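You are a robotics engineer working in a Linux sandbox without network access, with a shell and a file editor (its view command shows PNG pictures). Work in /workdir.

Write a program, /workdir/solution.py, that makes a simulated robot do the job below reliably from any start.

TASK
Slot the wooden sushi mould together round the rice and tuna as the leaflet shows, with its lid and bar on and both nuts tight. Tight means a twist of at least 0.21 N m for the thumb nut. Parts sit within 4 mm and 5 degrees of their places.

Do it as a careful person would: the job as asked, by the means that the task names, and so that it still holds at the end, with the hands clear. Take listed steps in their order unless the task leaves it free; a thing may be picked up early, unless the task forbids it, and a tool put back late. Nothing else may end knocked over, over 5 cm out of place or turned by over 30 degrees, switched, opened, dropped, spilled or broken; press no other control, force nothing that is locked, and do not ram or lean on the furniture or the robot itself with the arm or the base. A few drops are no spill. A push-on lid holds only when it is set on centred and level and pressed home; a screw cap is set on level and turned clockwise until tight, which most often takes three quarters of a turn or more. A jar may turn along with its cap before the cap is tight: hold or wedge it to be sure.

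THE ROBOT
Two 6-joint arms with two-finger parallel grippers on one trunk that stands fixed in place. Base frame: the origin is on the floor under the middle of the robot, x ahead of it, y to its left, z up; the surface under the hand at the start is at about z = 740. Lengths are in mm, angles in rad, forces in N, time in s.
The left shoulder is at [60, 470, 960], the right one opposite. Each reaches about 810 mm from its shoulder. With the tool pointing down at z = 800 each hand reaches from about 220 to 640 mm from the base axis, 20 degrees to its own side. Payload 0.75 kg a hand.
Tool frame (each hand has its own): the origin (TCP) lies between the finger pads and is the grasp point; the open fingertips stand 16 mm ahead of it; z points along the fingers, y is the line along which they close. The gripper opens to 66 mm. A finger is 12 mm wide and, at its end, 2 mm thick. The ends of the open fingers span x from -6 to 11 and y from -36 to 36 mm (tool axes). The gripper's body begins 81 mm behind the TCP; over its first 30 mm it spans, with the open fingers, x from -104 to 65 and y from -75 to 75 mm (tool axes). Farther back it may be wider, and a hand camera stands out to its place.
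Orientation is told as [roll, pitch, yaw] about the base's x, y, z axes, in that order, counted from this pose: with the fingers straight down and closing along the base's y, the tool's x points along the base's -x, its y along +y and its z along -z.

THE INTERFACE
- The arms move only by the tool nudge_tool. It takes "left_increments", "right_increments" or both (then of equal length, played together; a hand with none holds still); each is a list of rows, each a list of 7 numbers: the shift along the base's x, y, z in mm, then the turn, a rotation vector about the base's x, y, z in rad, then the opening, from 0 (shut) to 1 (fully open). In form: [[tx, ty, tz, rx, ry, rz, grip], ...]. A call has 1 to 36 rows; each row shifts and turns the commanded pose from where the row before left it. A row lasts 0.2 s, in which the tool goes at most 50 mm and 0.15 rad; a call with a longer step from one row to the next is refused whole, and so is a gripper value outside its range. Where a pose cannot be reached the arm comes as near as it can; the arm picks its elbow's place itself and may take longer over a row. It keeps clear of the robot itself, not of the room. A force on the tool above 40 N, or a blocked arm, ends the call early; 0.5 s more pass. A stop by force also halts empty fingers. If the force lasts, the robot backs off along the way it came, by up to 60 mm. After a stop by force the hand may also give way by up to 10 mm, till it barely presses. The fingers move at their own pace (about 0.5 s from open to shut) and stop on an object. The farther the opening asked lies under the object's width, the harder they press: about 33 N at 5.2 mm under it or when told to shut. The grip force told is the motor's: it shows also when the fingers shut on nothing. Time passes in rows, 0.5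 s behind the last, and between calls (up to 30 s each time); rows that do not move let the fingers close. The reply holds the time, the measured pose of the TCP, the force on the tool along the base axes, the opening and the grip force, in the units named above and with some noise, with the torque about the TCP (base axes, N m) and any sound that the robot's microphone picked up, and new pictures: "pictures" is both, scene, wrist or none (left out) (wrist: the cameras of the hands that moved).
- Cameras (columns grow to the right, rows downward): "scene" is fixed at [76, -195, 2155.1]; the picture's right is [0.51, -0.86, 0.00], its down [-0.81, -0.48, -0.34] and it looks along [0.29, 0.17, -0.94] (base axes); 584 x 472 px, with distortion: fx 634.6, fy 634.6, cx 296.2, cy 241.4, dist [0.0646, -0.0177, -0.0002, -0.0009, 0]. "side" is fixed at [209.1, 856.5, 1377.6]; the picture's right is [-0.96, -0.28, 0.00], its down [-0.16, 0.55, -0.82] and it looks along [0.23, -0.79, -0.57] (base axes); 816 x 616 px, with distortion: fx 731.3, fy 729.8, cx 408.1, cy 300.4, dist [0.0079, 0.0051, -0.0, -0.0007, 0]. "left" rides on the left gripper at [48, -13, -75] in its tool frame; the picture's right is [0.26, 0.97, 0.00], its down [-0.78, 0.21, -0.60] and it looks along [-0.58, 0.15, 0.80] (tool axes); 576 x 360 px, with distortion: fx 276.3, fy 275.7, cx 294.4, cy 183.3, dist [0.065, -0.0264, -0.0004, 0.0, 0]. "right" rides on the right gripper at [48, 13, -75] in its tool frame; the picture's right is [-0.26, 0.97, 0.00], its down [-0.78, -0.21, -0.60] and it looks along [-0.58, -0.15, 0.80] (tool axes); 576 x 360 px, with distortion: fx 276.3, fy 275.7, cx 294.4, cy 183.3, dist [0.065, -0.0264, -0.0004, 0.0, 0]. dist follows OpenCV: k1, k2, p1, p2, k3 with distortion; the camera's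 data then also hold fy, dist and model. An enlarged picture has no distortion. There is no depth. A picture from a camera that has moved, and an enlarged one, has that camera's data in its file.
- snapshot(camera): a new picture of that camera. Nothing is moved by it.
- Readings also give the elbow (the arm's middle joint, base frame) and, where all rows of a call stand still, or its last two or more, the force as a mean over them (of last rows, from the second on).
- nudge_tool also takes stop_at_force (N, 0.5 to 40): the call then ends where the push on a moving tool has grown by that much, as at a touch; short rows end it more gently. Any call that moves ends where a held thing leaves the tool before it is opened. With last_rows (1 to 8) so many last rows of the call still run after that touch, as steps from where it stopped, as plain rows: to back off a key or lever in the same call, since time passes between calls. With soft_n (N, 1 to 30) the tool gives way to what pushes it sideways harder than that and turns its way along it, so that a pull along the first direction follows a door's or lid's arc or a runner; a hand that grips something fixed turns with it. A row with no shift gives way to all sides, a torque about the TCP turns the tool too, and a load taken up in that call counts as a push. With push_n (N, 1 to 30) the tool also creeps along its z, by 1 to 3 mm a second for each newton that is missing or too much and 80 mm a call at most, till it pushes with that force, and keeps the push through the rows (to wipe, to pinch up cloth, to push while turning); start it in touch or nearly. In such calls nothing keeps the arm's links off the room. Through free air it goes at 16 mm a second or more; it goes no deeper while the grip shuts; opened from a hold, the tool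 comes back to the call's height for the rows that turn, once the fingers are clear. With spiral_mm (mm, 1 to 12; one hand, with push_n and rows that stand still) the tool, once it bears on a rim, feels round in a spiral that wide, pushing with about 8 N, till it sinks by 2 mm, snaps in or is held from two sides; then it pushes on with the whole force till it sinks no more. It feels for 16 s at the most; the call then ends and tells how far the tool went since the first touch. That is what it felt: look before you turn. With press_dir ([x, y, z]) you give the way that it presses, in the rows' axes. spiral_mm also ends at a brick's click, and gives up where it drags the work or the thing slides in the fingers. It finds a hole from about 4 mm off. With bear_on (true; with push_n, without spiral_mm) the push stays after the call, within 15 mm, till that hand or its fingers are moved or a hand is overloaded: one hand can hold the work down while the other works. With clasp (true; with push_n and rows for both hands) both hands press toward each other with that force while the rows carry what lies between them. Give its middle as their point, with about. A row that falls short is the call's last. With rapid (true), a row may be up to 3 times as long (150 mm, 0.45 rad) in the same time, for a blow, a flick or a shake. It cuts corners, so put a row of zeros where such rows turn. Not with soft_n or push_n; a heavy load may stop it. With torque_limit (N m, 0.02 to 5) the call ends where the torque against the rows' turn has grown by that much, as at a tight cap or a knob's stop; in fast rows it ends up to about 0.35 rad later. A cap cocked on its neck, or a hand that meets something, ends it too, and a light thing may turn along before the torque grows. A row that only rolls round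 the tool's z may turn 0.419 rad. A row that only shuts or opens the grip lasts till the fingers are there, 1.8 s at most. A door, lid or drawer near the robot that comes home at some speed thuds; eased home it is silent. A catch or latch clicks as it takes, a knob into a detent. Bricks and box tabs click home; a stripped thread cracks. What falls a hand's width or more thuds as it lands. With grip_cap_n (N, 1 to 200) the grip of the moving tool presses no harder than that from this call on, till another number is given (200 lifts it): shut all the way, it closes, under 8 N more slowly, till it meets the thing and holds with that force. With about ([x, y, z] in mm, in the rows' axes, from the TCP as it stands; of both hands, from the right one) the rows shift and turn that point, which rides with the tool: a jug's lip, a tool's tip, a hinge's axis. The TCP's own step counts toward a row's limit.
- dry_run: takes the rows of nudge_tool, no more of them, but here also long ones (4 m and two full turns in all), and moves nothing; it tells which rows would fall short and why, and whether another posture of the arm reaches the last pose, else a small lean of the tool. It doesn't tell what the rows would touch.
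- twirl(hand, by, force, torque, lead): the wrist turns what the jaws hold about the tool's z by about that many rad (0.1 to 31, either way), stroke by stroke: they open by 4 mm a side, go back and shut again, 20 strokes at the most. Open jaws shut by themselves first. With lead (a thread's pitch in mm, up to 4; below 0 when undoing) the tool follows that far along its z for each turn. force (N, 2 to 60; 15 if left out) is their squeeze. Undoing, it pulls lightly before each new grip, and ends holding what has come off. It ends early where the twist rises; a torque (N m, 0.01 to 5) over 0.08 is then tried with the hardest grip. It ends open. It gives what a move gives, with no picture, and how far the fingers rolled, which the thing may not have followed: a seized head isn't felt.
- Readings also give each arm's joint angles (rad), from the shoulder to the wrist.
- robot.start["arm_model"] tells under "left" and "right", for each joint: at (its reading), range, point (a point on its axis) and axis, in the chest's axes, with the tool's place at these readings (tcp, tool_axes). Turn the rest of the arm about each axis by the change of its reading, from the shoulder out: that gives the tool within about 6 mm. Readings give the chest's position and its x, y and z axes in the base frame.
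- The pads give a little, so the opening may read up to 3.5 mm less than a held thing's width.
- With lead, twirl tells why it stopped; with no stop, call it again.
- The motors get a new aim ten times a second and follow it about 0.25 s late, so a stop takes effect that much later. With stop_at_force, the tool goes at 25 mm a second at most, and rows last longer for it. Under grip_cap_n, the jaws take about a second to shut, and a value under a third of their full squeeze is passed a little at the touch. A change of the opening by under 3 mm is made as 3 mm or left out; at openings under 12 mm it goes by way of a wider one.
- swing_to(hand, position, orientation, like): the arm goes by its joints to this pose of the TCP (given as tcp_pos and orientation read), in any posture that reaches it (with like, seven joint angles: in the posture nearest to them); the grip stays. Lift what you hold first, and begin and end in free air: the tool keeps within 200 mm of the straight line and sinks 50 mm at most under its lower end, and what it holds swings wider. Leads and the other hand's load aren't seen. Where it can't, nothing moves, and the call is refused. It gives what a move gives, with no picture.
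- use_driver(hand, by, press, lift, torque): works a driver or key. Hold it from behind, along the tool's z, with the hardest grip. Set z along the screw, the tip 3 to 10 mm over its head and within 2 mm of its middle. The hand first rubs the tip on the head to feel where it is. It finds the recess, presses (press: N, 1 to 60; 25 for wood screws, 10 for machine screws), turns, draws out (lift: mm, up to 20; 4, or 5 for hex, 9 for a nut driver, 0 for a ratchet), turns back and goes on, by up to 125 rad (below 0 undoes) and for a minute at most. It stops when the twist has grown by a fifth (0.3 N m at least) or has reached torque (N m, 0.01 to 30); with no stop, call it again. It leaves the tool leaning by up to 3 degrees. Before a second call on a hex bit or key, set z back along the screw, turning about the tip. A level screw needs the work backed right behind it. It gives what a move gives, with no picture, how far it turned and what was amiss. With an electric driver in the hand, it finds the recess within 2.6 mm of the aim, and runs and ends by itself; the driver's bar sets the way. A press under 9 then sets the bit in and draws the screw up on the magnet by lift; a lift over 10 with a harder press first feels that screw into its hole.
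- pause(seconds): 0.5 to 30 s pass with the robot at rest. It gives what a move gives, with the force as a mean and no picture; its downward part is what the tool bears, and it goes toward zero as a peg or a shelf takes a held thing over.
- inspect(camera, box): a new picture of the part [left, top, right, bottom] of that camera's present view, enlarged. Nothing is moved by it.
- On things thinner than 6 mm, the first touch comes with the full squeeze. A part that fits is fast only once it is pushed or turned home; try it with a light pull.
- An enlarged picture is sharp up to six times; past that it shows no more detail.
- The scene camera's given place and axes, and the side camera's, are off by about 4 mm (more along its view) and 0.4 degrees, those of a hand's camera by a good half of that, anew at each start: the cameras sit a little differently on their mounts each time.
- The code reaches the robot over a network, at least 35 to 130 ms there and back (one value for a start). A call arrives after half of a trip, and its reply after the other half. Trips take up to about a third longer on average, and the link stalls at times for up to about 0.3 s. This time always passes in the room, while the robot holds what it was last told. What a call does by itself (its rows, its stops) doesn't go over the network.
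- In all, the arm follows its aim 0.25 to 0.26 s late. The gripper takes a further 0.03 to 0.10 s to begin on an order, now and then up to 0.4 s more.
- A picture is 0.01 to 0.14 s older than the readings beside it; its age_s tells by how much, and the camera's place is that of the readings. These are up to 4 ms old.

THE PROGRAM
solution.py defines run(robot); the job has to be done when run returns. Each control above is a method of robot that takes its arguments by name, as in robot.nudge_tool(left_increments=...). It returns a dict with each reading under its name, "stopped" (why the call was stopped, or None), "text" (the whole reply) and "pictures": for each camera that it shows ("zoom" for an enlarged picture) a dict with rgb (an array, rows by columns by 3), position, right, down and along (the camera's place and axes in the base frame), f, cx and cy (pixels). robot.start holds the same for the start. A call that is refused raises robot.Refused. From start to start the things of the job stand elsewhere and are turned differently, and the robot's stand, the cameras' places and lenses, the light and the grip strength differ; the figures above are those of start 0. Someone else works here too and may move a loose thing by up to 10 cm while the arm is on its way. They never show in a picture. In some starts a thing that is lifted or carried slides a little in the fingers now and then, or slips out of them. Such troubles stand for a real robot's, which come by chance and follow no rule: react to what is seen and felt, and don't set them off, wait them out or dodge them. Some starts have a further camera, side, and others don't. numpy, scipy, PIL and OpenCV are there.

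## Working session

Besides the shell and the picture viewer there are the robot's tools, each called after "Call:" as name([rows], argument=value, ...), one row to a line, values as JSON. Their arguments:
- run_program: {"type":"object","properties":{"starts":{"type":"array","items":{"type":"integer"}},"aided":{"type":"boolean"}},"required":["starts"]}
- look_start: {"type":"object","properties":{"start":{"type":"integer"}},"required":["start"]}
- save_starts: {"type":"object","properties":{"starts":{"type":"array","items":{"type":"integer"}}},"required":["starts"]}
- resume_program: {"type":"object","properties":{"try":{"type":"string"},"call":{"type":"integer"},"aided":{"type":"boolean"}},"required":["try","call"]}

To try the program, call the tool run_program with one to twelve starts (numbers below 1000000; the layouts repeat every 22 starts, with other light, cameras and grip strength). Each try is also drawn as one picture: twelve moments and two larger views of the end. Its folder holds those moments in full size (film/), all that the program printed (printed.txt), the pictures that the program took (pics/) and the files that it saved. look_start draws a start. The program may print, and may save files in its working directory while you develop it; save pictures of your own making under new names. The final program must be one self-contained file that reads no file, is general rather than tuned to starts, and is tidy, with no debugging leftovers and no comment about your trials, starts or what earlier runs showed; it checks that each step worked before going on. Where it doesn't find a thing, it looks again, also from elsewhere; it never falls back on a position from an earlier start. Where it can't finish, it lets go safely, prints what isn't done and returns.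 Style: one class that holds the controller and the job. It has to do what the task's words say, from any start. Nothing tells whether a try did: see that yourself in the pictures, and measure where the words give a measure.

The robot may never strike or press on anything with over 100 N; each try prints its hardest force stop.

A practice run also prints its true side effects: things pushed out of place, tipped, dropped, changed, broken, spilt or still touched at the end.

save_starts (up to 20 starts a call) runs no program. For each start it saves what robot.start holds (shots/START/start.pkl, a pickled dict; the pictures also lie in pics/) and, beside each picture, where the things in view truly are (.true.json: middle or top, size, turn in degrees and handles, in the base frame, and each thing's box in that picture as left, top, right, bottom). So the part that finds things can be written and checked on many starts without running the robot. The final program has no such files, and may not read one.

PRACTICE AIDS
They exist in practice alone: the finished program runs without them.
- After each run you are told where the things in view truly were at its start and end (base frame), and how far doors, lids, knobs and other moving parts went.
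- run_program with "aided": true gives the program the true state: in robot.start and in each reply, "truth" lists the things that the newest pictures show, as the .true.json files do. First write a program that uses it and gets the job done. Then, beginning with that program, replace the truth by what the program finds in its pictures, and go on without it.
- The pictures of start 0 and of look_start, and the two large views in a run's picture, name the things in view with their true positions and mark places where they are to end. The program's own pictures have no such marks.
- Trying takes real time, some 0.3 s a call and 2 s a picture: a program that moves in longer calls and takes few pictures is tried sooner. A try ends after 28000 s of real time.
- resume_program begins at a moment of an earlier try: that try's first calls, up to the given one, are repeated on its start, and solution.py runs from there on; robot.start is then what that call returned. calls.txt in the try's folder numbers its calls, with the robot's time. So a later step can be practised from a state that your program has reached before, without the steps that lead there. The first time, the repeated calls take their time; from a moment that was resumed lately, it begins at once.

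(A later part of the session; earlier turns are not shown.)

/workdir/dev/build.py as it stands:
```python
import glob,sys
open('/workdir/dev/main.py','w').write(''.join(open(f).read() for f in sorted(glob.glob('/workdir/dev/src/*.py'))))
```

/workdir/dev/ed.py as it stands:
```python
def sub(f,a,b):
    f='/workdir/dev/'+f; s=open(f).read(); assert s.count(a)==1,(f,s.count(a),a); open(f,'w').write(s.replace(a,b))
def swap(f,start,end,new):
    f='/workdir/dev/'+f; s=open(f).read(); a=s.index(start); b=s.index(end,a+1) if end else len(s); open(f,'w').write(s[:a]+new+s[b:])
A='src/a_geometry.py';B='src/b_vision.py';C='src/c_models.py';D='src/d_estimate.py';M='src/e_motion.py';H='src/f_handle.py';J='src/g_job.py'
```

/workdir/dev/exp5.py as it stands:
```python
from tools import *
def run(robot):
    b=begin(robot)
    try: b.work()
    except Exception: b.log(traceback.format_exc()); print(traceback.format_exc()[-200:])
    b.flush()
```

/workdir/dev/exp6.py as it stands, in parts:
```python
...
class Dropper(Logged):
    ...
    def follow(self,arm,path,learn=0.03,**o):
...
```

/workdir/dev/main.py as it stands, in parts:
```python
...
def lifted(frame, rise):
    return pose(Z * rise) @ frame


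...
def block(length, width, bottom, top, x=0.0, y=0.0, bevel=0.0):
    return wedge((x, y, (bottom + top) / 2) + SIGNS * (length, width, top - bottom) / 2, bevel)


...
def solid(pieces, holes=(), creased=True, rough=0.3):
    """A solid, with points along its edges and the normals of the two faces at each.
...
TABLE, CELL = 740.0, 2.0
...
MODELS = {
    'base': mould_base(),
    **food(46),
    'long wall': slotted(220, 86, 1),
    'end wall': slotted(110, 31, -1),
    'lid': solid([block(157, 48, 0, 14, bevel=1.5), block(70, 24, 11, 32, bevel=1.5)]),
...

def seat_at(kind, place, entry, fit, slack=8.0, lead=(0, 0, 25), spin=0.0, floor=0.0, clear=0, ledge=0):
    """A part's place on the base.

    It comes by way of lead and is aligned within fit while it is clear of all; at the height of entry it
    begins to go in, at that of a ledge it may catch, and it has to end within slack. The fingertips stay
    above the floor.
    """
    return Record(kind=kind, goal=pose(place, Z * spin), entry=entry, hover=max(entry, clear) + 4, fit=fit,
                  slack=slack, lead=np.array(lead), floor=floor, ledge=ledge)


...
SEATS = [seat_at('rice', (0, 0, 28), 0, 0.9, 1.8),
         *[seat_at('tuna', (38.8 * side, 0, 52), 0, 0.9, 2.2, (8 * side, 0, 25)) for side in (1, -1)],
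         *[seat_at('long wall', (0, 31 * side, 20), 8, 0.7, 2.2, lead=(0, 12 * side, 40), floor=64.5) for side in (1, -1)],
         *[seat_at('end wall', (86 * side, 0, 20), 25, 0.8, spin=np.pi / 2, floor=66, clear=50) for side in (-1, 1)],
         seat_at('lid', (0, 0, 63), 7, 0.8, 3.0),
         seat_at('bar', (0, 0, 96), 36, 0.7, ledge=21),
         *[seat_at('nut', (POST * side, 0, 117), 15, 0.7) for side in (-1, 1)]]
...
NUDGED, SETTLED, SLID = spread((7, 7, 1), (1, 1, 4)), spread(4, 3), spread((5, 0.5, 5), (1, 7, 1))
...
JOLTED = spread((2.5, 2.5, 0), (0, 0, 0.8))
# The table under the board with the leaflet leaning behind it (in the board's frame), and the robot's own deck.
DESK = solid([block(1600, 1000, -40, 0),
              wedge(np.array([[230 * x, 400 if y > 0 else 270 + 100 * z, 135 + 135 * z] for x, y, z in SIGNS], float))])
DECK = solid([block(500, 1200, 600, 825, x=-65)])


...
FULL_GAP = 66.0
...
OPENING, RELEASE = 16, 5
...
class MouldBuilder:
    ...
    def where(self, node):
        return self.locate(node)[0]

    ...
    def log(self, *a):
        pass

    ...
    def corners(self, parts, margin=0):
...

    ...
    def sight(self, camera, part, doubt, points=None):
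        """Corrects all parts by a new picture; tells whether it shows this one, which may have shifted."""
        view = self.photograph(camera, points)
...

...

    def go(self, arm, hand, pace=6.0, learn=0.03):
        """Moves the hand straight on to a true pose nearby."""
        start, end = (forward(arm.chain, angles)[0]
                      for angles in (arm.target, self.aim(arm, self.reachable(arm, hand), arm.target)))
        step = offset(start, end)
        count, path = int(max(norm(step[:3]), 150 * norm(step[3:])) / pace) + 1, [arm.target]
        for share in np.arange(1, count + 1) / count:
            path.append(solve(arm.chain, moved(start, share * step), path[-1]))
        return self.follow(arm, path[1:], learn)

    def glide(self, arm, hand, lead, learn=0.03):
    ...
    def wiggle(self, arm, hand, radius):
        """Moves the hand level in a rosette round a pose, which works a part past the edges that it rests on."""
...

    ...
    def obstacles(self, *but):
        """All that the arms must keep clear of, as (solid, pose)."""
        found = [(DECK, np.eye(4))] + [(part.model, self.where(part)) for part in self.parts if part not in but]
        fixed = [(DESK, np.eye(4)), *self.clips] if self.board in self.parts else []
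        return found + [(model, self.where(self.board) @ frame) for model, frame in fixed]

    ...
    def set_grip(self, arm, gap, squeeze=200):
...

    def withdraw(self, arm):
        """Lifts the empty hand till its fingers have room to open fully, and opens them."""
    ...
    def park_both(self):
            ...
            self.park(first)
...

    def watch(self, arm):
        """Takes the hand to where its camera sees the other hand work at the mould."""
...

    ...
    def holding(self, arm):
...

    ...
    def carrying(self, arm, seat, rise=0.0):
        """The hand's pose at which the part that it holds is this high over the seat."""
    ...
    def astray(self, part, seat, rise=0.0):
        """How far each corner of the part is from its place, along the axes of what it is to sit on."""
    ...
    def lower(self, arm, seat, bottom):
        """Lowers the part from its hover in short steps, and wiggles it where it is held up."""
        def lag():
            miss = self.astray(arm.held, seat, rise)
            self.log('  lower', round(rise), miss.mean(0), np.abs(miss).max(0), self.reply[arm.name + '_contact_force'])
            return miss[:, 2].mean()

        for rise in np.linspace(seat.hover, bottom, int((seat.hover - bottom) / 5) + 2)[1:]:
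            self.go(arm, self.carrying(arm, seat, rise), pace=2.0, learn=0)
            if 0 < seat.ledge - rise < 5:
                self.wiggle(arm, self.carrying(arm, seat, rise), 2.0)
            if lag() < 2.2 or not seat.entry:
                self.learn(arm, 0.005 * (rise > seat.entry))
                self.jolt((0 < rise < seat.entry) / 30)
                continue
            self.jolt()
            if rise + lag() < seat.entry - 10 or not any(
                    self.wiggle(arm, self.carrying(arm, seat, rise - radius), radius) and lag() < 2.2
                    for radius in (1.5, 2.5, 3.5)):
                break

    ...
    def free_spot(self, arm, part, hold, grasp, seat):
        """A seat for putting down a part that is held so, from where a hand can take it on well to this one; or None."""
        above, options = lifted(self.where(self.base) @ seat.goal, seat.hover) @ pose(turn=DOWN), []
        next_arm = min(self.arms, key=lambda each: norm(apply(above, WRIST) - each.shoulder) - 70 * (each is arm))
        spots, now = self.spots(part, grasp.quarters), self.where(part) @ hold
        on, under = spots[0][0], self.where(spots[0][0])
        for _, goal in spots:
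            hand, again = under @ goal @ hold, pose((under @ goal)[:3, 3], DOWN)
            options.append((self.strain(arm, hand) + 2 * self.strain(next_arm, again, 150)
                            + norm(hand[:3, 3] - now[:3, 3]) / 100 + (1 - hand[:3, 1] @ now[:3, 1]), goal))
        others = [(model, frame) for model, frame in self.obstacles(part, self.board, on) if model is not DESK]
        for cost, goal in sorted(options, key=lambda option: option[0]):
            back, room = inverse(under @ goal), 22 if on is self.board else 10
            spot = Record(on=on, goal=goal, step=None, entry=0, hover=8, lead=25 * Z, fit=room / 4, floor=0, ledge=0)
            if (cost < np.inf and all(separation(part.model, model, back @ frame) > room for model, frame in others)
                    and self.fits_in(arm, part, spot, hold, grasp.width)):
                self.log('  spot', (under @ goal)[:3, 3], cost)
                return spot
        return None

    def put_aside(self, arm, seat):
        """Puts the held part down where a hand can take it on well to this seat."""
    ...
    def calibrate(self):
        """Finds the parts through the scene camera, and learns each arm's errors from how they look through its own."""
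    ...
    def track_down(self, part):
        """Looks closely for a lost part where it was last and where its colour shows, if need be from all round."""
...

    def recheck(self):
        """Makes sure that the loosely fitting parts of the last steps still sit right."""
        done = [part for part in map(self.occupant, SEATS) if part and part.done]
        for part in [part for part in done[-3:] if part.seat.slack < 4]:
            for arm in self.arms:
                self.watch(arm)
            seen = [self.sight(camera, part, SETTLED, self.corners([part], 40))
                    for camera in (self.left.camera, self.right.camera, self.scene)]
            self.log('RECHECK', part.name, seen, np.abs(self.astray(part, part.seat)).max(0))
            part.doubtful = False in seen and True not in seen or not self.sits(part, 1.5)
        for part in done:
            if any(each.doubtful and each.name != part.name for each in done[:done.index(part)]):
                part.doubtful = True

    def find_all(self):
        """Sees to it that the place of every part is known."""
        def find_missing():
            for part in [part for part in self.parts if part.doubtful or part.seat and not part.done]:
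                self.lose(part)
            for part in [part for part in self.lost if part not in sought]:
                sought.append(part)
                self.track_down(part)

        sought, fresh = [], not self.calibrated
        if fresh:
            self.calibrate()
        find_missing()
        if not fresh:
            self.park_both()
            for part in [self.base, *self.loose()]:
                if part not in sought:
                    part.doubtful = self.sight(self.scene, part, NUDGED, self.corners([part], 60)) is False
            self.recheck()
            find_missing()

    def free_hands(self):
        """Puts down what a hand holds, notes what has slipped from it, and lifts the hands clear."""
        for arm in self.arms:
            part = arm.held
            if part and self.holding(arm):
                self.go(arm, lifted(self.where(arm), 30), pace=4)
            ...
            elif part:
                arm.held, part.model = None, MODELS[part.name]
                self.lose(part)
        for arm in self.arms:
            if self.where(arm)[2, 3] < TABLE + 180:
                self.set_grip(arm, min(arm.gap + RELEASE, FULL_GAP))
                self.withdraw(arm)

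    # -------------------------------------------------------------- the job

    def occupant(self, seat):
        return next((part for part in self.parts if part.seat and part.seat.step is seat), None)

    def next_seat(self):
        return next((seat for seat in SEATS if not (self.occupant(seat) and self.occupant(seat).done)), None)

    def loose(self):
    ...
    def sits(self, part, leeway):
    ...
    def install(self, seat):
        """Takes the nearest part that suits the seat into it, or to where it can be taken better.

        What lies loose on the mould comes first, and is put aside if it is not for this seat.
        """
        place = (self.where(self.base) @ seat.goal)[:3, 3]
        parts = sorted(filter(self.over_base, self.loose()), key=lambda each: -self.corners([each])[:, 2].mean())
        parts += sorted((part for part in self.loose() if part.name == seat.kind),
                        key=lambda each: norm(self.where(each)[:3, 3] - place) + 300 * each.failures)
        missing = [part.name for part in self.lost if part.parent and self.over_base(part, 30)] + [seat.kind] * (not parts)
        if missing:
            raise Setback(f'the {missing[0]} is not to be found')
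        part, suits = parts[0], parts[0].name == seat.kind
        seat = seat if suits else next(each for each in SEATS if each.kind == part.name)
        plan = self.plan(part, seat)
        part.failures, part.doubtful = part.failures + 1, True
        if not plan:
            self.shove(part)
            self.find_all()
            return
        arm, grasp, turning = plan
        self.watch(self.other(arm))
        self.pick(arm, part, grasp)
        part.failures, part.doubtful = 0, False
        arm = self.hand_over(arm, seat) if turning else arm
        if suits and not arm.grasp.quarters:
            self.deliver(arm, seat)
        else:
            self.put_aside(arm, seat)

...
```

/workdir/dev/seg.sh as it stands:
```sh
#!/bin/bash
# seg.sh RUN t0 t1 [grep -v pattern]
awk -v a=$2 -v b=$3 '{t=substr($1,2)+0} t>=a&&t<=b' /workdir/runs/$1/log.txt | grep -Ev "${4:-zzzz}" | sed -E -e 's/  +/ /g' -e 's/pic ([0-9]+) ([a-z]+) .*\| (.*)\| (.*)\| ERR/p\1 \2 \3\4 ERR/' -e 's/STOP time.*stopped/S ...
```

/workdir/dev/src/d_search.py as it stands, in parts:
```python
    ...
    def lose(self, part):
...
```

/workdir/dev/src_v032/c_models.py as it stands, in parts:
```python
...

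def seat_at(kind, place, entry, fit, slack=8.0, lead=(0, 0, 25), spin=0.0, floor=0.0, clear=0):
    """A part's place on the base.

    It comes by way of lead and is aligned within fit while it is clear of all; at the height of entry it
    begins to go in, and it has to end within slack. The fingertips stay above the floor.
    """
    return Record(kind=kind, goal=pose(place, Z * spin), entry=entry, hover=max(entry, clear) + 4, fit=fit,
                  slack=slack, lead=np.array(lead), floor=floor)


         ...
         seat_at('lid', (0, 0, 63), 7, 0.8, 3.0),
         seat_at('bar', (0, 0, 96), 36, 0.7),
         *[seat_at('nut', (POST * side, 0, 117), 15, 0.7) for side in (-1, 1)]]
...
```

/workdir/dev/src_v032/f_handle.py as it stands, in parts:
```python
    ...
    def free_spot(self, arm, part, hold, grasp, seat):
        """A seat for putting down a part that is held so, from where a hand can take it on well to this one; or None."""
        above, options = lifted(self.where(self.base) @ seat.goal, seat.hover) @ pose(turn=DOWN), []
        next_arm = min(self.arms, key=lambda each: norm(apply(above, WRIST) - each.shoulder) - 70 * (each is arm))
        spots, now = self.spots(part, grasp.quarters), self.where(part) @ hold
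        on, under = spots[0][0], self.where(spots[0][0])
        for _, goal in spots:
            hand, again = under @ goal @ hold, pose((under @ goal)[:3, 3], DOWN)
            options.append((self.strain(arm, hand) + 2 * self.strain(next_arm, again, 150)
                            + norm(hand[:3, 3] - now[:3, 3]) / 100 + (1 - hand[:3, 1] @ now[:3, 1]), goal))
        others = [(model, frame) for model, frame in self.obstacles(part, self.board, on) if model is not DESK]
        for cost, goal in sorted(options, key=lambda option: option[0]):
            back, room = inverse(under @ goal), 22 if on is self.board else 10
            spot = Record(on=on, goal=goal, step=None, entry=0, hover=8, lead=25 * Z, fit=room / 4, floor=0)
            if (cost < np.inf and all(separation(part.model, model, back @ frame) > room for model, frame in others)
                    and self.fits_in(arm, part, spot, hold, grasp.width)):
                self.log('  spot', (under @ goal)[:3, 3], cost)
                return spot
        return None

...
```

```bash
cd /workdir; grep -n -E "SETBACK|ADOPTED|LOST|closely|DROP|STOP|SHOVE|PLAN|RELEASED|FINISH|spot|PRESSED|Trace" runs/035_start36/log.txt | sed -E 's/  +/ /g' | cut -c1-170 | tail -n 42; tail -5 runs/035_start36/printed.txt
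```

```text
511:[895] SETBACK the long wall is not where it was
513:[900] LOST long wall
535:[952] FOUND long wall closely [ 369.7 -129.4 784.1] merit 0.52 up [-0.02, -0.3, 0.95] ERR[ 0.5 -0.6 -0.3] yaw -0.0 tilt 17.5/162
566:[997] PLAN long wall right cost 0.3 direct [ 1.4 0. 56.5] pitch -0.15 roll 0 lie 0 gap 28
576:[1021] SETBACK the long wall is not where it was
578:[1026] LOST long wall
600:[1074] FOUND long wall closely [ 369.5 -129.3 784.4] merit 0.52 up [-0.02, -0.3, 0.95] ERR[ 0.4 -0.4 -0.1] yaw -0.0 tilt 17.8/162
631:[1119] PLAN long wall right cost 0.5 direct [ 3.8 0. 55.7] pitch 0.0 roll 0 lie 0 gap 28
636:[1138] SETBACK the long wall is not where it was
638:[1143] LOST long wall
660:[1193] FOUND long wall closely [ 369.4 -129.6 785.1] merit 0.52 up [-0.02, -0.3, 0.95] ERR[ 0.5 -0.6 0.5] yaw 0.0 tilt 17.7/162
691:[1241] PLAN long wall right cost 0.2 direct [-6.1 0. 55.3] pitch 0.15 roll 0 lie 0 gap 28
730:[1300] RELEASED long wall True [ 0.6 0.7 4.3 1.3 -0.1 0.1]
738:[1323] PRESSED long wall True [ 0.5 0.7 0.3 1. 0. -0.3]
740:[1323] FINISH long wall True [0.5 1.4 0.4]
742:[1323] PLAN long wall right cost 0.1 direct [ 6.1 0. 55.3] pitch 0.15 roll 0 lie 0 gap 28
784:[1387] RELEASED long wall True [-0.5 0.3 2.5 0.7 0.6 0.4]
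791:[1408] PRESSED long wall True [-0.3 0.4 -0.2 -0.1 -0.2 0.4]
793:[1408] FINISH long wall True [0.5 1.3 0.6]
795:[1408] PLAN end wall right cost 2.7 direct [ 5.7 -0. 51.6] pitch -0.6 roll 0 lie 0 gap 28
918:[1646] SETBACK the end wall does not go in
920:[1648] spot [ 335. -227.3 738.8] 1.67
927:[1661] STOP stopped in row 12 (right hand): the force on the tool passed its limit at 40 N (the readings are from after the stop); the commanded pose is now the measu
928:[1661] SETBACK the end wall has met something over its place
931:[1663] spot [ 335. -227.3 738.8] 0.63
938:[1676] STOP stopped in row 12 (right hand): the force on the tool passed its limit at 40 N (the readings are from after the stop); the commanded pose is now the measu
939:[1676] SETBACK the end wall has met something over its place
942:[1678] spot [ 335. -227.3 738.8] 0.52
949:[1686] STOP stopped in row 11 (right hand): the force on the tool passed its limit at 40 N (the readings are from after the stop); the commanded pose is now the measu
950:[1686] SETBACK the end wall has met something over its place
953:[1689] spot [ 335. -227.3 738.8] 0.53
960:[1697] STOP stopped in row 11 (right hand): the force on the tool passed its limit at 40 N (the readings are from after the stop); the commanded pose is now the measu
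961:[1697] SETBACK the end wall has met something over its place
964:[1699] spot [ 335. -227.3 738.8] 0.52
971:[1708] STOP stopped in row 12 (right hand): the force on the tool passed its limit at 40 N (the readings are from after the stop); the commanded pose is now the measu
972:[1708] SETBACK the end wall has met something over its place
975:[1710] spot [ 335. -227.3 738.8] 0.54
982:[1719] STOP stopped in row 12 (right hand): the force on the tool passed its limit at 40 N (the readings are from after the stop); the commanded pose is now the measu
983:[1721] spot [ 335. -227.3 738.8] 0.5
991:[1730] STOP stopped in row 12 (right hand): the force on the tool passed its limit at 40 N (the readings are from after the stop); the commanded pose is now the measu
992:[1732] spot [ 335. -227.3 738.8] 0.51
1000:[1741] STOP stopped in row 12 (right hand): the force on the tool passed its limit at 40 N (the readings are from after the stop); the commanded pose is now the meas
Setback: the end wall has met something over its place.
Setback: the end wall has met something over its place.
Setback: the end wall has met something over its place.
Setback: the end wall has met something over its place.
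Not done: end wall, end wall, lid, bar, nut, nut.
```

```bash
cd /workdir; bash dev/seg.sh 035_start36 1640 1678 zzz 200; ls runs/035_start36/fit | tail -32 | tr '\n' ' '; ls runs/035_start36/film
```

```text
[1643] lower 18 [ 0.8 -5.4 2.1] [1.2 5.7 2.8] [-1.0, -6.7, 6.8]
[1643] p363 left bas56/688 bas56/688  ERR[-0.1 -1. -0. ] yaw -0.2 tilt 0.5/0
[1643] SHIFTED right end wall [ 3.5 0.6 2.1 0.5 -5.9 -0.2]
[1643] p364 right end37/61 end61/61  ERR[0.6 0.6 1.4] yaw 0.2 tilt 5.9/8
[1643] SHIFTED left end wall [ 1.2 -0. -1.1 0.1 -2. 0.2]
[1643] p365 left end79/116 end78/116  ERR[0.1 0.6 0.2] yaw 0.4 tilt 7.8/8
[1643] hold [True, True] 10.9 [ -11.1 -0.2 -42.6 -78.6 0.6 -161.5]
[1643] down [ 0.6 -4. 21.4] [ 1. 7.7 28.7] bottom 19.97
[1646] SETBACK the end wall does not go in
[1646] MARK setback7 call 830
[1648] spot [ 335. -227.3 738.8] 1.67
[1648] travel right [ 324.7 -223.3 819.4] room 18 try 1 [[317, -107, 916], [335, -183, 925], [341, -219, 889], [338, -228, 870], [332, -223, 852], [326, -217, 838], [324, -223, 838]]
[1656] p366 right end25/85 end28/85  ERR[ 7.9 -3.1 1.2] yaw -8.6 tilt 0.5/37
[1656] p367 left end15/99 end16/99  ERR[ 7.9 -3.1 1.2] yaw -8.6 tilt 0.5/37
[1656] pic 368 left
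[1656] IN HAND 0.35 [ 7. 0. -15.7 0.3 50.8 -0.5]
[1656] hold [False, False] 12.0 [ -11. -0.2 -42.6 -78.7 0.6 -161.5]
[1661] STOP stopped in row 12 (right hand): the force on the tool passed its limit at 40 N (the readings are from after the stop); the commanded pose is now the measured one [] [65.8, 12.7] [('end wal
[1661] SETBACK the end wall has met something over its place
[1661] pic 369 right
[1661] MARK setback8 call 837
[1663] spot [ 335. -227.3 738.8] 0.63
[1663] travel right [ 324.7 -223.3 819.4] room 19 try 1 [[329, -212, 843], [329, -212, 843], [329, -213, 842], [329, -214, 842], [328, -216, 842], [327, -219, 840], [325, -223, 838]]
[1671] p370 right end22/85 end24/85  ERR[12.6 -4.9 -1.2] yaw -9.4 tilt 1.4/41
[1671] p371 left end12/104 end18/104  ERR[12.6 -4.9 -1.2] yaw -9.4 tilt 1.4/41
[1671] pic 372 left
[1671] IN HAND 0.34 [-14.3 -0.1 -10.4 -0.1 -25.2 0.2]
[1671] hold [False, False] 12.1 [ -11. -0.2 -42.6 -78.7 0.6 -161.5]
[1676] STOP stopped in row 12 (right hand): the force on the tool passed its limit at 40 N (the readings are from after the stop); the commanded pose is now the measured one [] [65.8, 12.5] [('end wal
[1676] SETBACK the end wall has met something over its place
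[1676] pic 373 right
[1676] MARK setback9 call 845
[1678] spot [ 335. -227.3 738.8] 0.52
[1678] travel right [ 324.7 -223.3 819.4] room 26 try 3 [[323, -216, 863]]
366_right.jpg 367_left.jpg 368_left.jpg 369_right.jpg 370_right.jpg 371_left.jpg 372_left.jpg 373_right.jpg 374_right.jpg 375_left.jpg 376_left.jpg 377_right.jpg 378_right.jpg 379_left.jpg 380_left.jpg 381_right.jpg 382_right.jpg 383_left.jpg 384_left.jpg 385_right.jpg 386_right.jpg 387_left.jpg 388_left.jpg 389_right.jpg 390_right.jpg 391_left.jpg 392_left.jpg 393_right.jpg 394_right.jpg 395_left.jpg 396_left.jpg 397_right.jpg 00_0s.png
01_50s.png
02_96s.png
03_166s.png
04_259s.png
05_374s.png
06_584s.png
07_774s.png
08_977s.png
09_1212s.png
10_1421s.png
11_1741s.png
```

```bash
cd /workdir/dev; cp -r src src_v035; cat > e.py <<'EOF'
from ed import *
S='src/d_search.py'
# ledge out
sub(C,"floor=0.0, clear=0, ledge=0):","floor=0.0, clear=0):")
sub(C,"""    begins to go in, at that of a ledge it may catch, and it has to end within slack. The fingertips stay
    above the floor.
""","""    begins to go in, and it has to end within slack. The fingertips stay above the floor.
""")
sub(C,"floor=floor, ledge=ledge)","floor=floor)")
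sub(C,"36, 0.7, ledge=21)","36, 0.7)")
sub(H,"""            if 0 < seat.ledge - rise < 5:
                self.wiggle(arm, self.carrying(arm, seat, rise), 2.0)
""","")
sub(H,", floor=0, ledge=0)",", floor=0)")
# room wall
sub(C,"""# The table under the board with the leaflet leaning behind it (in the board's frame), and the robot's own deck.
""","""# The table under the board with the leaflet leaning behind it (in the board's frame), the robot's own deck,
# and the room's wall to its right.
""")
sub(C,"""DECK = solid([block(500, 1200, 600, 825, x=-65)])
""","""DECK, ROOM = solid([block(500, 1200, 600, 825, x=-65)]), solid([block(1200, 100, 700, 1400, x=300, y=-705)])
""")
sub(M,"found = [(DECK, np.eye(4))] + [(part.model","found = [(DECK, np.eye(4)), (ROOM, np.eye(4))] + [(part.model")
# go with options
sub(M,"def go(self, arm, hand, pace=6.0, learn=0.03):","def go(self, arm, hand, pace=6.0, learn=0.03, **options):")
sub(M,"        return self.follow(arm, path[1:], learn)\n","        return self.follow(arm, path[1:], learn, **options)\n")
swap(J,"    def recheck(self):","    # -------------------------------------------------------------- the job",'''    def recheck(self):
        """Makes sure that the loosely fitting parts of the last steps still sit right; else these steps count as undone."""
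        done = [part for part in map(self.occupant, SEATS) if part and part.done]
        for part in [part for part in done[-3:] if part.seat.slack < 4]:
            for arm in self.arms:
                self.watch(arm)
            seen = [self.sight(camera, part, SETTLED, self.corners([part], 40))
                    for camera in (self.left.camera, self.right.camera, self.scene)]
            self.log('RECHECK', part.name, seen, np.abs(self.astray(part, part.seat)).max(0))
            part.doubtful = False in seen and True not in seen
            part.done = not part.doubtful and self.sits(part, 1.5)
        undone = [rank for rank, part in enumerate(done) if not part.done]
        for part in done[min(undone, default=len(done)):]:
            if not part.done or part.name != done[undone[0]].name:
                part.seat, part.done = None, False

    def find_all(self):
        """Sees to it that the place of every part is known."""
        def find_missing():
            for part in [part for part in self.parts if part.doubtful]:
                self.lose(part)
            for part in [part for part in self.lost if part not in sought]:
                sought.append(part)
                self.track_down(part)

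        sought, fresh = [], not self.calibrated
        if fresh:
            self.calibrate()
        for part in self.parts:
            part.doubtful = part.doubtful or bool(part.seat) and not part.done
        find_missing()
        if not fresh:
            self.park_both()
            for part in [self.base, *self.loose()]:
                if part not in sought:
                    part.doubtful = self.sight(self.scene, part, NUDGED, self.corners([part], 60)) is False
            self.recheck()
            find_missing()

    def free_hands(self):
        """Puts down what a hand holds, in the end just where it is; notes what has slipped; and lifts the hands clear."""
        for arm, part in [(arm, arm.held) for arm in self.arms if arm.held]:
            part.failures += self.holding(arm)
            if self.holding(arm) and part.failures < 3:
                self.go(arm, lifted(self.where(arm), 30), pace=4)
                self.put_aside(arm, self.next_seat())
                continue
            if self.holding(arm):
                self.go(arm, lifted(self.where(arm), TABLE - self.corners([part])[:, 2].min()), 4, 0, stop_at_force=15)
            arm.held, part.model = None, MODELS[part.name]
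            self.lose(part)
        for arm in self.arms:
            if self.where(arm)[2, 3] < TABLE + 180:
                self.set_grip(arm, min(arm.gap + RELEASE, FULL_GAP))
                self.withdraw(arm)

''')
EOF
python e.py && python build.py && grep -n "ledge" src/*.py; grep -n "DESK" src/*.py | cut -c1-160
```

```text
src/c_models.py:94:DESK = solid([block(1600, 1000, -40, 0),
src/d_search.py:11:        solids += [(DESK, inverse(lifted(self.where(self.board), -15)), 0)] if self.board in self.parts else []
src/e_motion.py:134:        fixed = [(DESK, np.eye(4)), *self.clips] if self.board in self.parts else []
src/f_handle.py:444:        others = [(model, frame) for model, frame in self.obstacles(part, self.board, on) if model is not DESK]
```

```bash
cd /workdir/dev; cat > e.py <<'EOF'
from ed import *
sub(J,"undone = [rank for rank, part in enumerate(done) if not part.done]","undone = [index for index, part in enumerate(done) if not part.done]")
sub(J,"key=lambda each: -self.corners([each])[:, 2].mean())","key=lambda each: -self.corners([each])[:, 2].max())")
EOF
python e.py && python build.py && python -c "import main" && cat > ../solution.py <<'EOF'
import sys; sys.path.insert(0,'/workdir/dev')
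from exp5 import run
EOF
python strip.py /workdir/dev/clean_v036.py; python -c "import clean_v036"
```

```text
2155 lines
```

Call:
run_program(starts=[40,41,42,43,44,45,46,47,48,49,50,51], aided=true)

```text
start 40: the program ran to its end; ended at 1602 s after 831 calls; force stops 0; side effects: none; picture: runs/036_start40/film.png
truly, at the start (base frame, mm): mould base middle [444.0, 56.0, 815.0], turned -92.0 degrees; rice bar middle [367.0, 369.0, 761.0], turned -141.0 degrees; tuna slice middle [519.0, 462.0, 753.0], turned -103.0 degrees; tuna slice middle [491.0, 280.0, 754.0], turned -92.0 degrees; long wall middle [375.0, -222.0, 774.0], turned -92.0 degrees; long wall middle [430.0, -224.0, 774.0], turned -92.0 degrees; end wall middle [491.0, -181.0, 774.0], turned -92.0 degrees; end wall middle [546.0, -183.0, 774.0], turned -92.0 degrees; mould lid middle [583.0, 331.0, 765.0], turned -92.0 degrees; clamp bar middle [587.0, 91.0, 756.0], turned -100.0 degrees; thumb nut middle [627.0, -212.0, 757.0], turned 4.0 degrees; thumb nut middle [600.0, -295.0, 757.0], turned 18.0 degrees; black cutting board middle [499.0, 54.0, 748.0], turned -92.0 degrees
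truly, at the end (base frame, mm): mould base middle [271.0, -23.0, 806.0], turned -91.0 degrees; rice bar middle [270.0, -22.0, 780.0], turned 89.0 degrees; tuna slice middle [269.0, -61.0, 797.0], turned 89.0 degrees; tuna slice middle [270.0, 16.0, 797.0], turned 89.0 degrees; long wall middle [240.0, -22.0, 785.0], turned 89.0 degrees; long wall middle [302.0, -23.0, 785.0], turned 89.0 degrees; end wall middle [269.0, -109.0, 785.0], turned 179.0 degrees; end wall middle [272.0, 63.0, 785.0], turned 179.0 degrees; mould lid middle [270.0, -23.0, 819.0], turned -91.0 degrees; clamp bar middle [271.0, -23.0, 843.0], turned -91.0 degrees; thumb nut middle [273.0, 103.0, 858.0], turned 91.0 degrees; thumb nut middle [269.0, -149.0, 858.0], turned 103.0 degrees
The mould is together and both nuts are tight.

start 41: the program ran to its end; ended at 1701 s after 908 calls; force stops 0; side effects: none; picture: runs/036_start41/film.png
truly, at the start (base frame, mm): mould base middle [452.0, 70.0, 815.0], turned -90.0 degrees; rice bar middle [342.0, 352.0, 760.0], turned -11.0 degrees; tuna slice middle [670.0, 344.0, 752.0], turned -51.0 degrees; tuna slice middle [408.0, 265.0, 754.0], turned -162.0 degrees; long wall middle [392.0, -210.0, 774.0], turned -90.0 degrees; long wall middle [447.0, -210.0, 774.0], turned -90.0 degrees; end wall middle [507.0, -165.0, 774.0], turned -90.0 degrees; end wall middle [562.0, -165.0, 774.0], turned -90.0 degrees; mould lid middle [534.0, 447.0, 765.0], turned 27.0 degrees; clamp bar middle [605.0, 43.0, 756.0], turned 112.0 degrees; thumb nut middle [641.0, -299.0, 757.0], turned -74.0 degrees; thumb nut middle [639.0, -166.0, 757.0], turned 84.0 degrees; black cutting board middle [507.0, 70.0, 748.0], turned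 -90.0 degrees
truly, at the end (base frame, mm): mould base middle [278.0, -21.0, 806.0], turned -89.0 degrees; rice bar middle [279.0, -21.0, 780.0], turned 91.0 degrees; tuna slice middle [279.0, -60.0, 797.0], turned -89.0 degrees; tuna slice middle [278.0, 17.0, 797.0], turned -89.0 degrees; long wall middle [247.0, -22.0, 785.0], turned 91.0 degrees; long wall middle [309.0, -21.0, 785.0], turned -89.0 degrees; end wall middle [279.0, -107.0, 785.0], turned -179.0 degrees; end wall middle [277.0, 65.0, 785.0], turned -179.0 degrees; mould lid middle [277.0, -22.0, 819.0], turned -89.0 degrees; clamp bar middle [278.0, -21.0, 843.0], turned 91.0 degrees; thumb nut middle [276.0, 105.0, 858.0], turned 9.0 degrees; thumb nut middle [281.0, -147.0, 858.0], turned 173.0 degrees
The mould is together and both nuts are tight.

start 42: the program ran to its end; ended at 5184 s after 2208 calls; force stops 2, the hardest at 46 N; side effects: none; picture: runs/036_start42/film.png
truly, at the start (base frame, mm): mould base middle [341.0, 135.0, 814.0], turned -72.0 degrees; rice bar middle [352.0, 476.0, 759.0], turned 57.0 degrees; tuna slice middle [516.0, 496.0, 751.0], turned -45.0 degrees; tuna slice middle [492.0, 296.0, 754.0], turned -90.0 degrees; long wall middle [392.0, -210.0, 774.0], turned -90.0 degrees; long wall middle [447.0, -210.0, 774.0], turned -90.0 degrees; end wall middle [507.0, -165.0, 774.0], turned -90.0 degrees; end wall middle [562.0, -165.0, 774.0], turned -90.0 degrees; mould lid middle [646.0, 416.0, 765.0], turned -50.0 degrees; clamp bar middle [567.0, 70.0, 756.0], turned -90.0 degrees; thumb nut middle [637.0, -166.0, 757.0], turned 75.0 degrees; thumb nut middle [514.0, -21.0, 757.0], turned 19.0 degrees; black cutting board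 middle [507.0, 70.0, 748.0], turned -90.0 degrees
truly, at the end (base frame, mm): mould base middle [260.0, -21.0, 806.0], turned -89.0 degrees; rice bar middle [260.0, -22.0, 780.0], turned 91.0 degrees; tuna slice middle [260.0, -61.0, 797.0], turned 91.0 degrees; tuna slice middle [259.0, 15.0, 797.0], turned 91.0 degrees; long wall middle [229.0, -21.0, 785.0], turned 91.0 degrees; long wall middle [291.0, -20.0, 785.0], turned 91.0 degrees; end wall middle [261.0, -107.0, 785.0], turned -179.0 degrees; end wall middle [259.0, 65.0, 785.0], turned -179.0 degrees; mould lid middle [646.0, 416.0, 765.0], turned -50.0 degrees; clamp bar middle [567.0, 70.0, 756.0], turned -90.0 degrees; thumb nut middle [637.0, -166.0, 757.0], turned 75.0 degrees; thumb nut middle [514.0, -21.0, 757.0], turned 19.0 degrees
Setback: the right arm was stopped on its way.
Setback: the rice has slipped from the fingers.
Setback: the lid is not to be found.
Setback: the lid is not to be found.
Setback: the lid is not to be found.
Setback: the lid is not to be found.
Setback: the right arm was stopped on its way.
Setback: the lid is not to be found.
Not done: lid, bar, nut, nut.

start 43: the program ran to its end; ended at 1974 s after 990 calls; force stops 0; side effects: none; picture: runs/036_start43/film.png
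truly, at the start (base frame, mm): mould base middle [442.0, 17.0, 815.0], turned 176.0 degrees; rice bar middle [368.0, 348.0, 757.0], turned 111.0 degrees; tuna slice middle [488.0, 270.0, 754.0], turned 67.0 degrees; tuna slice middle [598.0, 312.0, 754.0], turned -178.0 degrees; long wall middle [445.0, -220.0, 774.0], turned -90.0 degrees; long wall middle [500.0, -219.0, 774.0], turned -90.0 degrees; end wall middle [559.0, -174.0, 774.0], turned -90.0 degrees; end wall middle [614.0, -174.0, 774.0], turned -90.0 degrees; mould lid middle [646.0, 447.0, 765.0], turned -125.0 degrees; clamp bar middle [618.0, 61.0, 756.0], turned -90.0 degrees; thumb nut middle [702.0, -297.0, 757.0], turned 130.0 degrees; thumb nut middle [584.0, -274.0, 757.0], turned 142.0 degrees; black cutting board middle [558.0, 61.0, 748.0], turned -90.0 degrees
truly, at the end (base frame, mm): mould base middle [330.0, -25.0, 806.0], turned -90.0 degrees; rice bar middle [330.0, -25.0, 780.0], turned -91.0 degrees; tuna slice middle [331.0, 13.0, 797.0], turned -91.0 degrees; tuna slice middle [330.0, -63.0, 797.0], turned 89.0 degrees; long wall middle [299.0, -25.0, 785.0], turned 89.0 degrees; long wall middle [361.0, -25.0, 785.0], turned 89.0 degrees; end wall middle [329.0, -111.0, 785.0], turned 180.0 degrees; end wall middle [331.0, 61.0, 785.0], turned 180.0 degrees; mould lid middle [330.0, -26.0, 819.0], turned 90.0 degrees; clamp bar middle [330.0, -25.0, 843.0], turned -91.0 degrees; thumb nut middle [331.0, 101.0, 858.0], turned -141.0 degrees; thumb nut middle [330.0, -151.0, 858.0], turned -131.0 degrees
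Setback: the fingers have missed the rice.
Setback: the fingers do not get round the bar.
The mould is together and both nuts are tight.

start 44: the program ran to its end; ended at 1553 s after 789 calls; force stops 0; side effects: none; picture: runs/036_start44/film.png
truly, at the start (base frame, mm): mould base middle [374.0, 71.0, 815.0], turned 156.0 degrees; rice bar middle [353.0, 347.0, 760.0], turned 48.0 degrees; tuna slice middle [500.0, 376.0, 754.0], turned -93.0 degrees; tuna slice middle [494.0, 268.0, 754.0], turned -93.0 degrees; long wall middle [369.0, -232.0, 774.0], turned -93.0 degrees; long wall middle [424.0, -235.0, 774.0], turned -93.0 degrees; end wall middle [486.0, -193.0, 774.0], turned -93.0 degrees; end wall middle [541.0, -196.0, 774.0], turned -93.0 degrees; mould lid middle [634.0, 404.0, 765.0], turned -41.0 degrees; clamp bar middle [558.0, 39.0, 756.0], turned -93.0 degrees; thumb nut middle [604.0, -266.0, 757.0], turned -157.0 degrees; thumb nut middle [588.0, -348.0, 757.0], turned -64.0 degrees; black cutting board middle [498.0, 42.0, 748.0], turned -93.0 degrees
truly, at the end (base frame, mm): mould base middle [256.0, -4.0, 806.0], turned 91.0 degrees; rice bar middle [256.0, -4.0, 780.0], turned 92.0 degrees; tuna slice middle [257.0, -41.0, 797.0], turned 91.0 degrees; tuna slice middle [256.0, 36.0, 797.0], turned 91.0 degrees; long wall middle [225.0, -5.0, 785.0], turned -89.0 degrees; long wall middle [287.0, -3.0, 785.0], turned -89.0 degrees; end wall middle [258.0, -90.0, 785.0], turned -179.0 degrees; end wall middle [254.0, 82.0, 785.0], turned -178.0 degrees; mould lid middle [255.0, -4.0, 819.0], turned -89.0 degrees; clamp bar middle [256.0, -4.0, 843.0], turned -88.0 degrees; thumb nut middle [259.0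, -130.0, 858.0], turned -70.0 degrees; thumb nut middle [253.0, 122.0, 858.0], turned 23.0 degrees
The mould is together and both nuts are tight.

start 45: the program ran to its end; ended at 1566 s after 844 calls; force stops 0; side effects: none; picture: runs/036_start45/film.png
truly, at the start (base frame, mm): mould base middle [364.0, 71.0, 815.0], turned 163.0 degrees; rice bar middle [375.0, 299.0, 761.0], turned -108.0 degrees; tuna slice middle [492.0, 354.0, 754.0], turned -90.0 degrees; tuna slice middle [492.0, 246.0, 754.0], turned -90.0 degrees; long wall middle [392.0, -260.0, 774.0], turned -90.0 degrees; long wall middle [447.0, -260.0, 774.0], turned -90.0 degrees; end wall middle [507.0, -215.0, 774.0], turned -90.0 degrees; end wall middle [562.0, -215.0, 774.0], turned -90.0 degrees; mould lid middle [609.0, 384.0, 765.0], turned -5.0 degrees; clamp bar middle [580.0, 92.0, 756.0], turned 91.0 degrees; thumb nut middle [517.0, -361.0, 757.0], turned 88.0 degrees; thumb nut middle [605.0, -390.0, 753.0], turned 39.0 degrees; black cutting board middle [507.0, 20.0, 748.0], turned -90.0 degrees
truly, at the end (base frame, mm): mould base middle [278.0, -26.0, 806.0], turned 91.0 degrees; rice bar middle [277.0, -23.0, 780.0], turned 91.0 degrees; tuna slice middle [278.0, -64.0, 797.0], turned 91.0 degrees; tuna slice middle [277.0, 13.0, 797.0], turned 91.0 degrees; long wall middle [247.0, -26.0, 785.0], turned 91.0 degrees; long wall middle [309.0, -25.0, 785.0], turned -89.0 degrees; end wall middle [279.0, -112.0, 785.0], turned -179.0 degrees; end wall middle [276.0, 60.0, 785.0], turned -179.0 degrees; mould lid middle [277.0, -26.0, 819.0], turned -89.0 degrees; clamp bar middle [278.0, -26.0, 843.0], turned 90.0 degrees; thumb nut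 middle [280.0, -152.0, 858.0], turned 173.0 degrees; thumb nut middle [276.0, 100.0, 858.0], turned 131.0 degrees
The mould is together and both nuts are tight.

start 46: the program ran to its end; ended at 1962 s after 1001 calls; force stops 0; side effects: none; picture: runs/036_start46/film.png
truly, at the start (base frame, mm): mould base middle [348.0, -79.0, 815.0], turned 1.0 degrees; rice bar middle [276.0, 329.0, 752.0], turned -138.0 degrees; tuna slice middle [513.0, 435.0, 749.0], turned 0.0 degrees; tuna slice middle [499.0, 289.0, 754.0], turned -56.0 degrees; long wall middle [387.0, -269.0, 774.0], turned -90.0 degrees; long wall middle [442.0, -269.0, 774.0], turned -90.0 degrees; end wall middle [502.0, -224.0, 774.0], turned -90.0 degrees; end wall middle [557.0, -224.0, 774.0], turned -90.0 degrees; mould lid middle [646.0, 331.0, 765.0], turned -14.0 degrees; clamp bar middle [562.0, 11.0, 756.0], turned -90.0 degrees; thumb nut middle [334.0, -193.0, 754.0], turned -83.0 degrees; thumb nut middle [509.0, -377.0, 757.0], turned 58.0 degrees; black cutting board middle [502.0, 11.0, 748.0], turned -90.0 degrees
truly, at the end (base frame, mm): mould base middle [271.0, -18.0, 806.0], turned 91.0 degrees; rice bar middle [271.0, -17.0, 780.0], turned -90.0 degrees; tuna slice middle [271.0, -56.0, 797.0], turned -90.0 degrees; tuna slice middle [271.0, 21.0, 797.0], turned 90.0 degrees; long wall middle [240.0, -18.0, 785.0], turned 90.0 degrees; long wall middle [302.0, -17.0, 785.0], turned 90.0 degrees; end wall middle [271.0, -104.0, 785.0], turned -180.0 degrees; end wall middle [270.0, 68.0, 785.0], turned -180.0 degrees; mould lid middle [271.0, -19.0, 819.0], turned -90.0 degrees; clamp bar middle [271.0, -18.0, 843.0], turned -89.0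 degrees; thumb nut middle [272.0, -144.0, 858.0], turned 59.0 degrees; thumb nut middle [269.0, 108.0, 858.0], turned 145.0 degrees
Setback: the fingers have missed the tuna.
The mould is together and both nuts are tight.

start 47: the program ran to its end; ended at 1718 s after 868 calls; force stops 0; side effects: none; picture: runs/036_start47/film.png
truly, at the start (base frame, mm): mould base middle [349.0, 108.0, 814.0], turned -139.0 degrees; rice bar middle [344.0, 448.0, 759.0], turned 60.0 degrees; tuna slice middle [423.0, 313.0, 754.0], turned 99.0 degrees; tuna slice middle [492.0, 346.0, 754.0], turned -90.0 degrees; long wall middle [392.0, -160.0, 774.0], turned -90.0 degrees; long wall middle [447.0, -160.0, 774.0], turned -90.0 degrees; end wall middle [507.0, -115.0, 774.0], turned -90.0 degrees; end wall middle [562.0, -115.0, 774.0], turned -90.0 degrees; mould lid middle [590.0, 466.0, 765.0], turned -108.0 degrees; clamp bar middle [567.0, 120.0, 756.0], turned -90.0 degrees; thumb nut middle [535.0, -216.0, 757.0], turned 58.0 degrees; thumb nut middle [640.0, -315.0, 748.0], turned 12.0 degrees; black cutting board middle [507.0, 120.0, 748.0], turned -90.0 degrees; sushi mould leaflet middle [770.0, 76.0, 873.0], turned -90.0 degrees
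truly, at the end (base frame, mm): mould base middle [272.0, -16.0, 806.0], turned -90.0 degrees; rice bar middle [273.0, -16.0, 780.0], turned 90.0 degrees; tuna slice middle [272.0, 24.0, 797.0], turned -90.0 degrees; tuna slice middle [272.0, -56.0, 797.0], turned -90.0 degrees; long wall middle [241.0, -16.0, 785.0], turned 90.0 degrees; long wall middle [303.0, -16.0, 785.0], turned 90.0 degrees; end wall middle [272.0, -102.0, 785.0], turned -180.0 degrees; end wall middle [272.0, 70.0, 785.0], turned -180.0 degrees; mould lid middle [272.0, -16.0, 819.0], turned 90.0 degrees; clamp bar middle [272.0, -16.0, 843.0], turned -90.0 degrees; thumb nut middle [272.0, -142.0, 858.0], turned 143.0 degrees; thumb nut middle [272.0, 110.0, 858.0], turned 98.0 degrees
Setback: the rice is not where it was.
The mould is together and both nuts are tight.

start 48: the program ran to its end; ended at 1861 s after 921 calls; force stops 0; side effects: none; picture: runs/036_start48/film.png
truly, at the start (base frame, mm): mould base middle [350.0, 119.0, 815.0], turned -137.0 degrees; rice bar middle [368.0, 423.0, 761.0], turned 48.0 degrees; tuna slice middle [494.0, 447.0, 754.0], turned -92.0 degrees; tuna slice middle [543.0, 345.0, 754.0], turned -131.0 degrees; long wall middle [371.0, -163.0, 774.0], turned -92.0 degrees; long wall middle [426.0, -165.0, 774.0], turned -92.0 degrees; end wall middle [487.0, -122.0, 774.0], turned -92.0 degrees; end wall middle [542.0, -124.0, 774.0], turned -92.0 degrees; mould lid middle [626.0, 440.0, 765.0], turned -14.0 degrees; clamp bar middle [620.0, -73.0, 756.0], turned -84.0 degrees; thumb nut middle [613.0, -289.0, 757.0], turned -6.0 degrees; thumb nut middle [501.0, -216.0, 757.0], turned -129.0 degrees; black cutting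 board middle [496.0, 113.0, 748.0], turned -92.0 degrees; sushi mould leaflet middle [780.0, 110.0, 873.0], turned -90.0 degrees
truly, at the end (base frame, mm): mould base middle [260.0, -24.0, 806.0], turned -90.0 degrees; rice bar middle [260.0, -24.0, 780.0], turned 90.0 degrees; tuna slice middle [260.0, -62.0, 797.0], turned -91.0 degrees; tuna slice middle [261.0, 15.0, 797.0], turned -91.0 degrees; long wall middle [229.0, -24.0, 785.0], turned 89.0 degrees; long wall middle [291.0, -25.0, 785.0], turned 89.0 degrees; end wall middle [258.0, -110.0, 785.0], turned 179.0 degrees; end wall middle [261.0, 62.0, 785.0], turned 179.0 degrees; mould lid middle [260.0, -25.0, 819.0], turned -90.0 degrees; clamp bar middle [260.0, -24.0, 843.0], turned 89.0 degrees; thumb nut middle [261.0, 102.0, 858.0], turned 67.0 degrees; thumb nut middle [259.0, -150.0, 858.0], turned -45.0 degrees
Setback: the bar has slipped from the fingers.
Setback: the bar has slipped from the fingers.
The mould is together and both nuts are tight.

start 49: the program ran to its end; ended at 1837 s after 955 calls; force stops 0; side effects: none; picture: runs/036_start49/film.png
truly, at the start (base frame, mm): mould base middle [398.0, 27.0, 815.0], turned -93.0 degrees; rice bar middle [348.0, 354.0, 761.0], turned 137.0 degrees; tuna slice middle [488.0, 412.0, 754.0], turned -24.0 degrees; tuna slice middle [486.0, 235.0, 754.0], turned 29.0 degrees; long wall middle [372.0, -257.0, 774.0], turned -91.0 degrees; long wall middle [427.0, -258.0, 774.0], turned -91.0 degrees; end wall middle [488.0, -214.0, 774.0], turned -91.0 degrees; end wall middle [543.0, -215.0, 774.0], turned -91.0 degrees; mould lid middle [642.0, 298.0, 765.0], turned -21.0 degrees; clamp bar middle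 [552.0, 20.0, 756.0], turned -91.0 degrees; thumb nut middle [588.0, -249.0, 757.0], turned 87.0 degrees; thumb nut middle [511.0, -318.0, 757.0], turned 163.0 degrees; black cutting board middle [492.0, 21.0, 748.0], turned -91.0 degrees
truly, at the end (base frame, mm): mould base middle [262.0, -25.0, 806.0], turned -91.0 degrees; rice bar middle [262.0, -24.0, 780.0], turned -91.0 degrees; tuna slice middle [263.0, 13.0, 797.0], turned 90.0 degrees; tuna slice middle [263.0, -63.0, 797.0], turned -91.0 degrees; long wall middle [231.0, -24.0, 785.0], turned 89.0 degrees; long wall middle [293.0, -25.0, 785.0], turned 89.0 degrees; end wall middle [261.0, -111.0, 785.0], turned 180.0 degrees; end wall middle [263.0, 61.0, 785.0], turned 179.0 degrees; mould lid middle [262.0, -25.0, 819.0], turned -91.0 degrees; clamp bar middle [262.0, -25.0, 843.0], turned -91.0 degrees; thumb nut middle [263.0, 101.0, 858.0], turned 172.0 degrees; thumb nut middle [261.0, -151.0, 858.0], turned -110.0 degrees
Setback: the fingers do not get round the tuna.
The mould is together and both nuts are tight.

start 50: the program ran to its end; ended at 1988 s after 986 calls; force stops 0; side effects: none; picture: runs/036_start50/film.png
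truly, at the start (base frame, mm): mould base middle [396.0, 139.0, 815.0], turned -154.0 degrees; rice bar middle [336.0, 437.0, 760.0], turned -6.0 degrees; tuna slice middle [659.0, 385.0, 752.0], turned -94.0 degrees; tuna slice middle [390.0, 308.0, 754.0], turned 16.0 degrees; long wall middle [398.0, -173.0, 774.0], turned -89.0 degrees; long wall middle [453.0, -172.0, 774.0], turned -89.0 degrees; end wall middle [512.0, -125.0, 774.0], turned -89.0 degrees; end wall middle [567.0, -124.0, 774.0], turned -89.0 degrees; mould lid middle [511.0, 473.0, 765.0], turned -121.0 degrees; clamp bar middle [631.0, 100.0, 756.0], turned 90.0 degrees; thumb nut middle [583.0, -249.0, 757.0], turned -109.0 degrees; thumb nut middle [658.0, -142.0, 757.0], turned 1.0 degrees; black cutting board middle [507.0, 109.0, 748.0], turned -89.0 degrees
truly, at the end (base frame, mm): mould base middle [283.0, -25.0, 806.0], turned -88.0 degrees; rice bar middle [284.0, -26.0, 780.0], turned 92.0 degrees; tuna slice middle [285.0, -64.0, 797.0], turned -88.0 degrees; tuna slice middle [282.0, 12.0, 797.0], turned -88.0 degrees; long wall middle [252.0, -26.0, 785.0], turned 92.0 degrees; long wall middle [314.0, -24.0, 785.0], turned 92.0 degrees; end wall middle [286.0, -111.0, 785.0], turned -178.0 degrees; end wall middle [280.0, 61.0, 785.0], turned -178.0 degrees; mould lid middle [283.0, -25.0, 819.0], turned -88.0 degrees; clamp bar middle [283.0, -25.0, 843.0], turned 92.0 degrees; thumb nut middle [287.0, -151.0, 858.0], turned -18.0 degrees; thumb nut middle [278.0, 101.0, 858.0], turned 106.0 degrees
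The mould is together and both nuts are tight.

start 51: the program ran to its end; ended at 1879 s after 925 calls; force stops 0; side effects: none; picture: runs/036_start51/film.png
truly, at the start (base frame, mm): mould base middle [452.0, 20.0, 815.0], turned -90.0 degrees; rice bar middle [362.0, 347.0, 761.0], turned -50.0 degrees; tuna slice middle [499.0, 392.0, 754.0], turned 162.0 degrees; tuna slice middle [460.0, 220.0, 754.0], turned 1.0 degrees; long wall middle [392.0, -260.0, 774.0], turned -90.0 degrees; long wall middle [447.0, -260.0, 774.0], turned -90.0 degrees; end wall middle [507.0, -215.0, 774.0], turned -90.0 degrees; end wall middle [562.0, -215.0, 774.0], turned -90.0 degrees; mould lid middle [608.0, 273.0, 765.0], turned -112.0 degrees; clamp bar middle [567.0, 20.0, 756.0], turned -90.0 degrees; thumb nut middle [578.0, -313.0, 757.0], turned -77.0 degrees; thumb nut middle [585.0, -423.0, 748.0], turned 110.0 degrees; black cutting board middle [507.0, 20.0, 748.0], turned -90.0 degrees
truly, at the end (base frame, mm): mould base middle [273.0, -25.0, 806.0], turned -89.0 degrees; rice bar middle [272.0, -26.0, 780.0], turned -89.0 degrees; tuna slice middle [273.0, -63.0, 797.0], turned -89.0 degrees; tuna slice middle [272.0, 13.0, 797.0], turned 91.0 degrees; long wall middle [242.0, -25.0, 785.0], turned 91.0 degrees; long wall middle [304.0, -24.0, 785.0], turned 91.0 degrees; end wall middle [271.0, 61.0, 785.0], turned -179.0 degrees; end wall middle [274.0, -110.0, 785.0], turned -179.0 degrees; mould lid middle [273.0, -26.0, 819.0], turned 91.0 degrees; clamp bar middle [273.0, -25.0, 843.0], turned -89.0 degrees; thumb nut middle [276.0, -151.0, 858.0], turned 11.0 degrees; thumb nut middle [270.0, 101.0, 858.0], turned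 166.0 degrees
Setback: the end wall has slipped from the fingers.
Setback: the bar has slipped from the fingers.
Setback: the nut has slipped from the fingers.
The mould is together and both nuts are tight.
```

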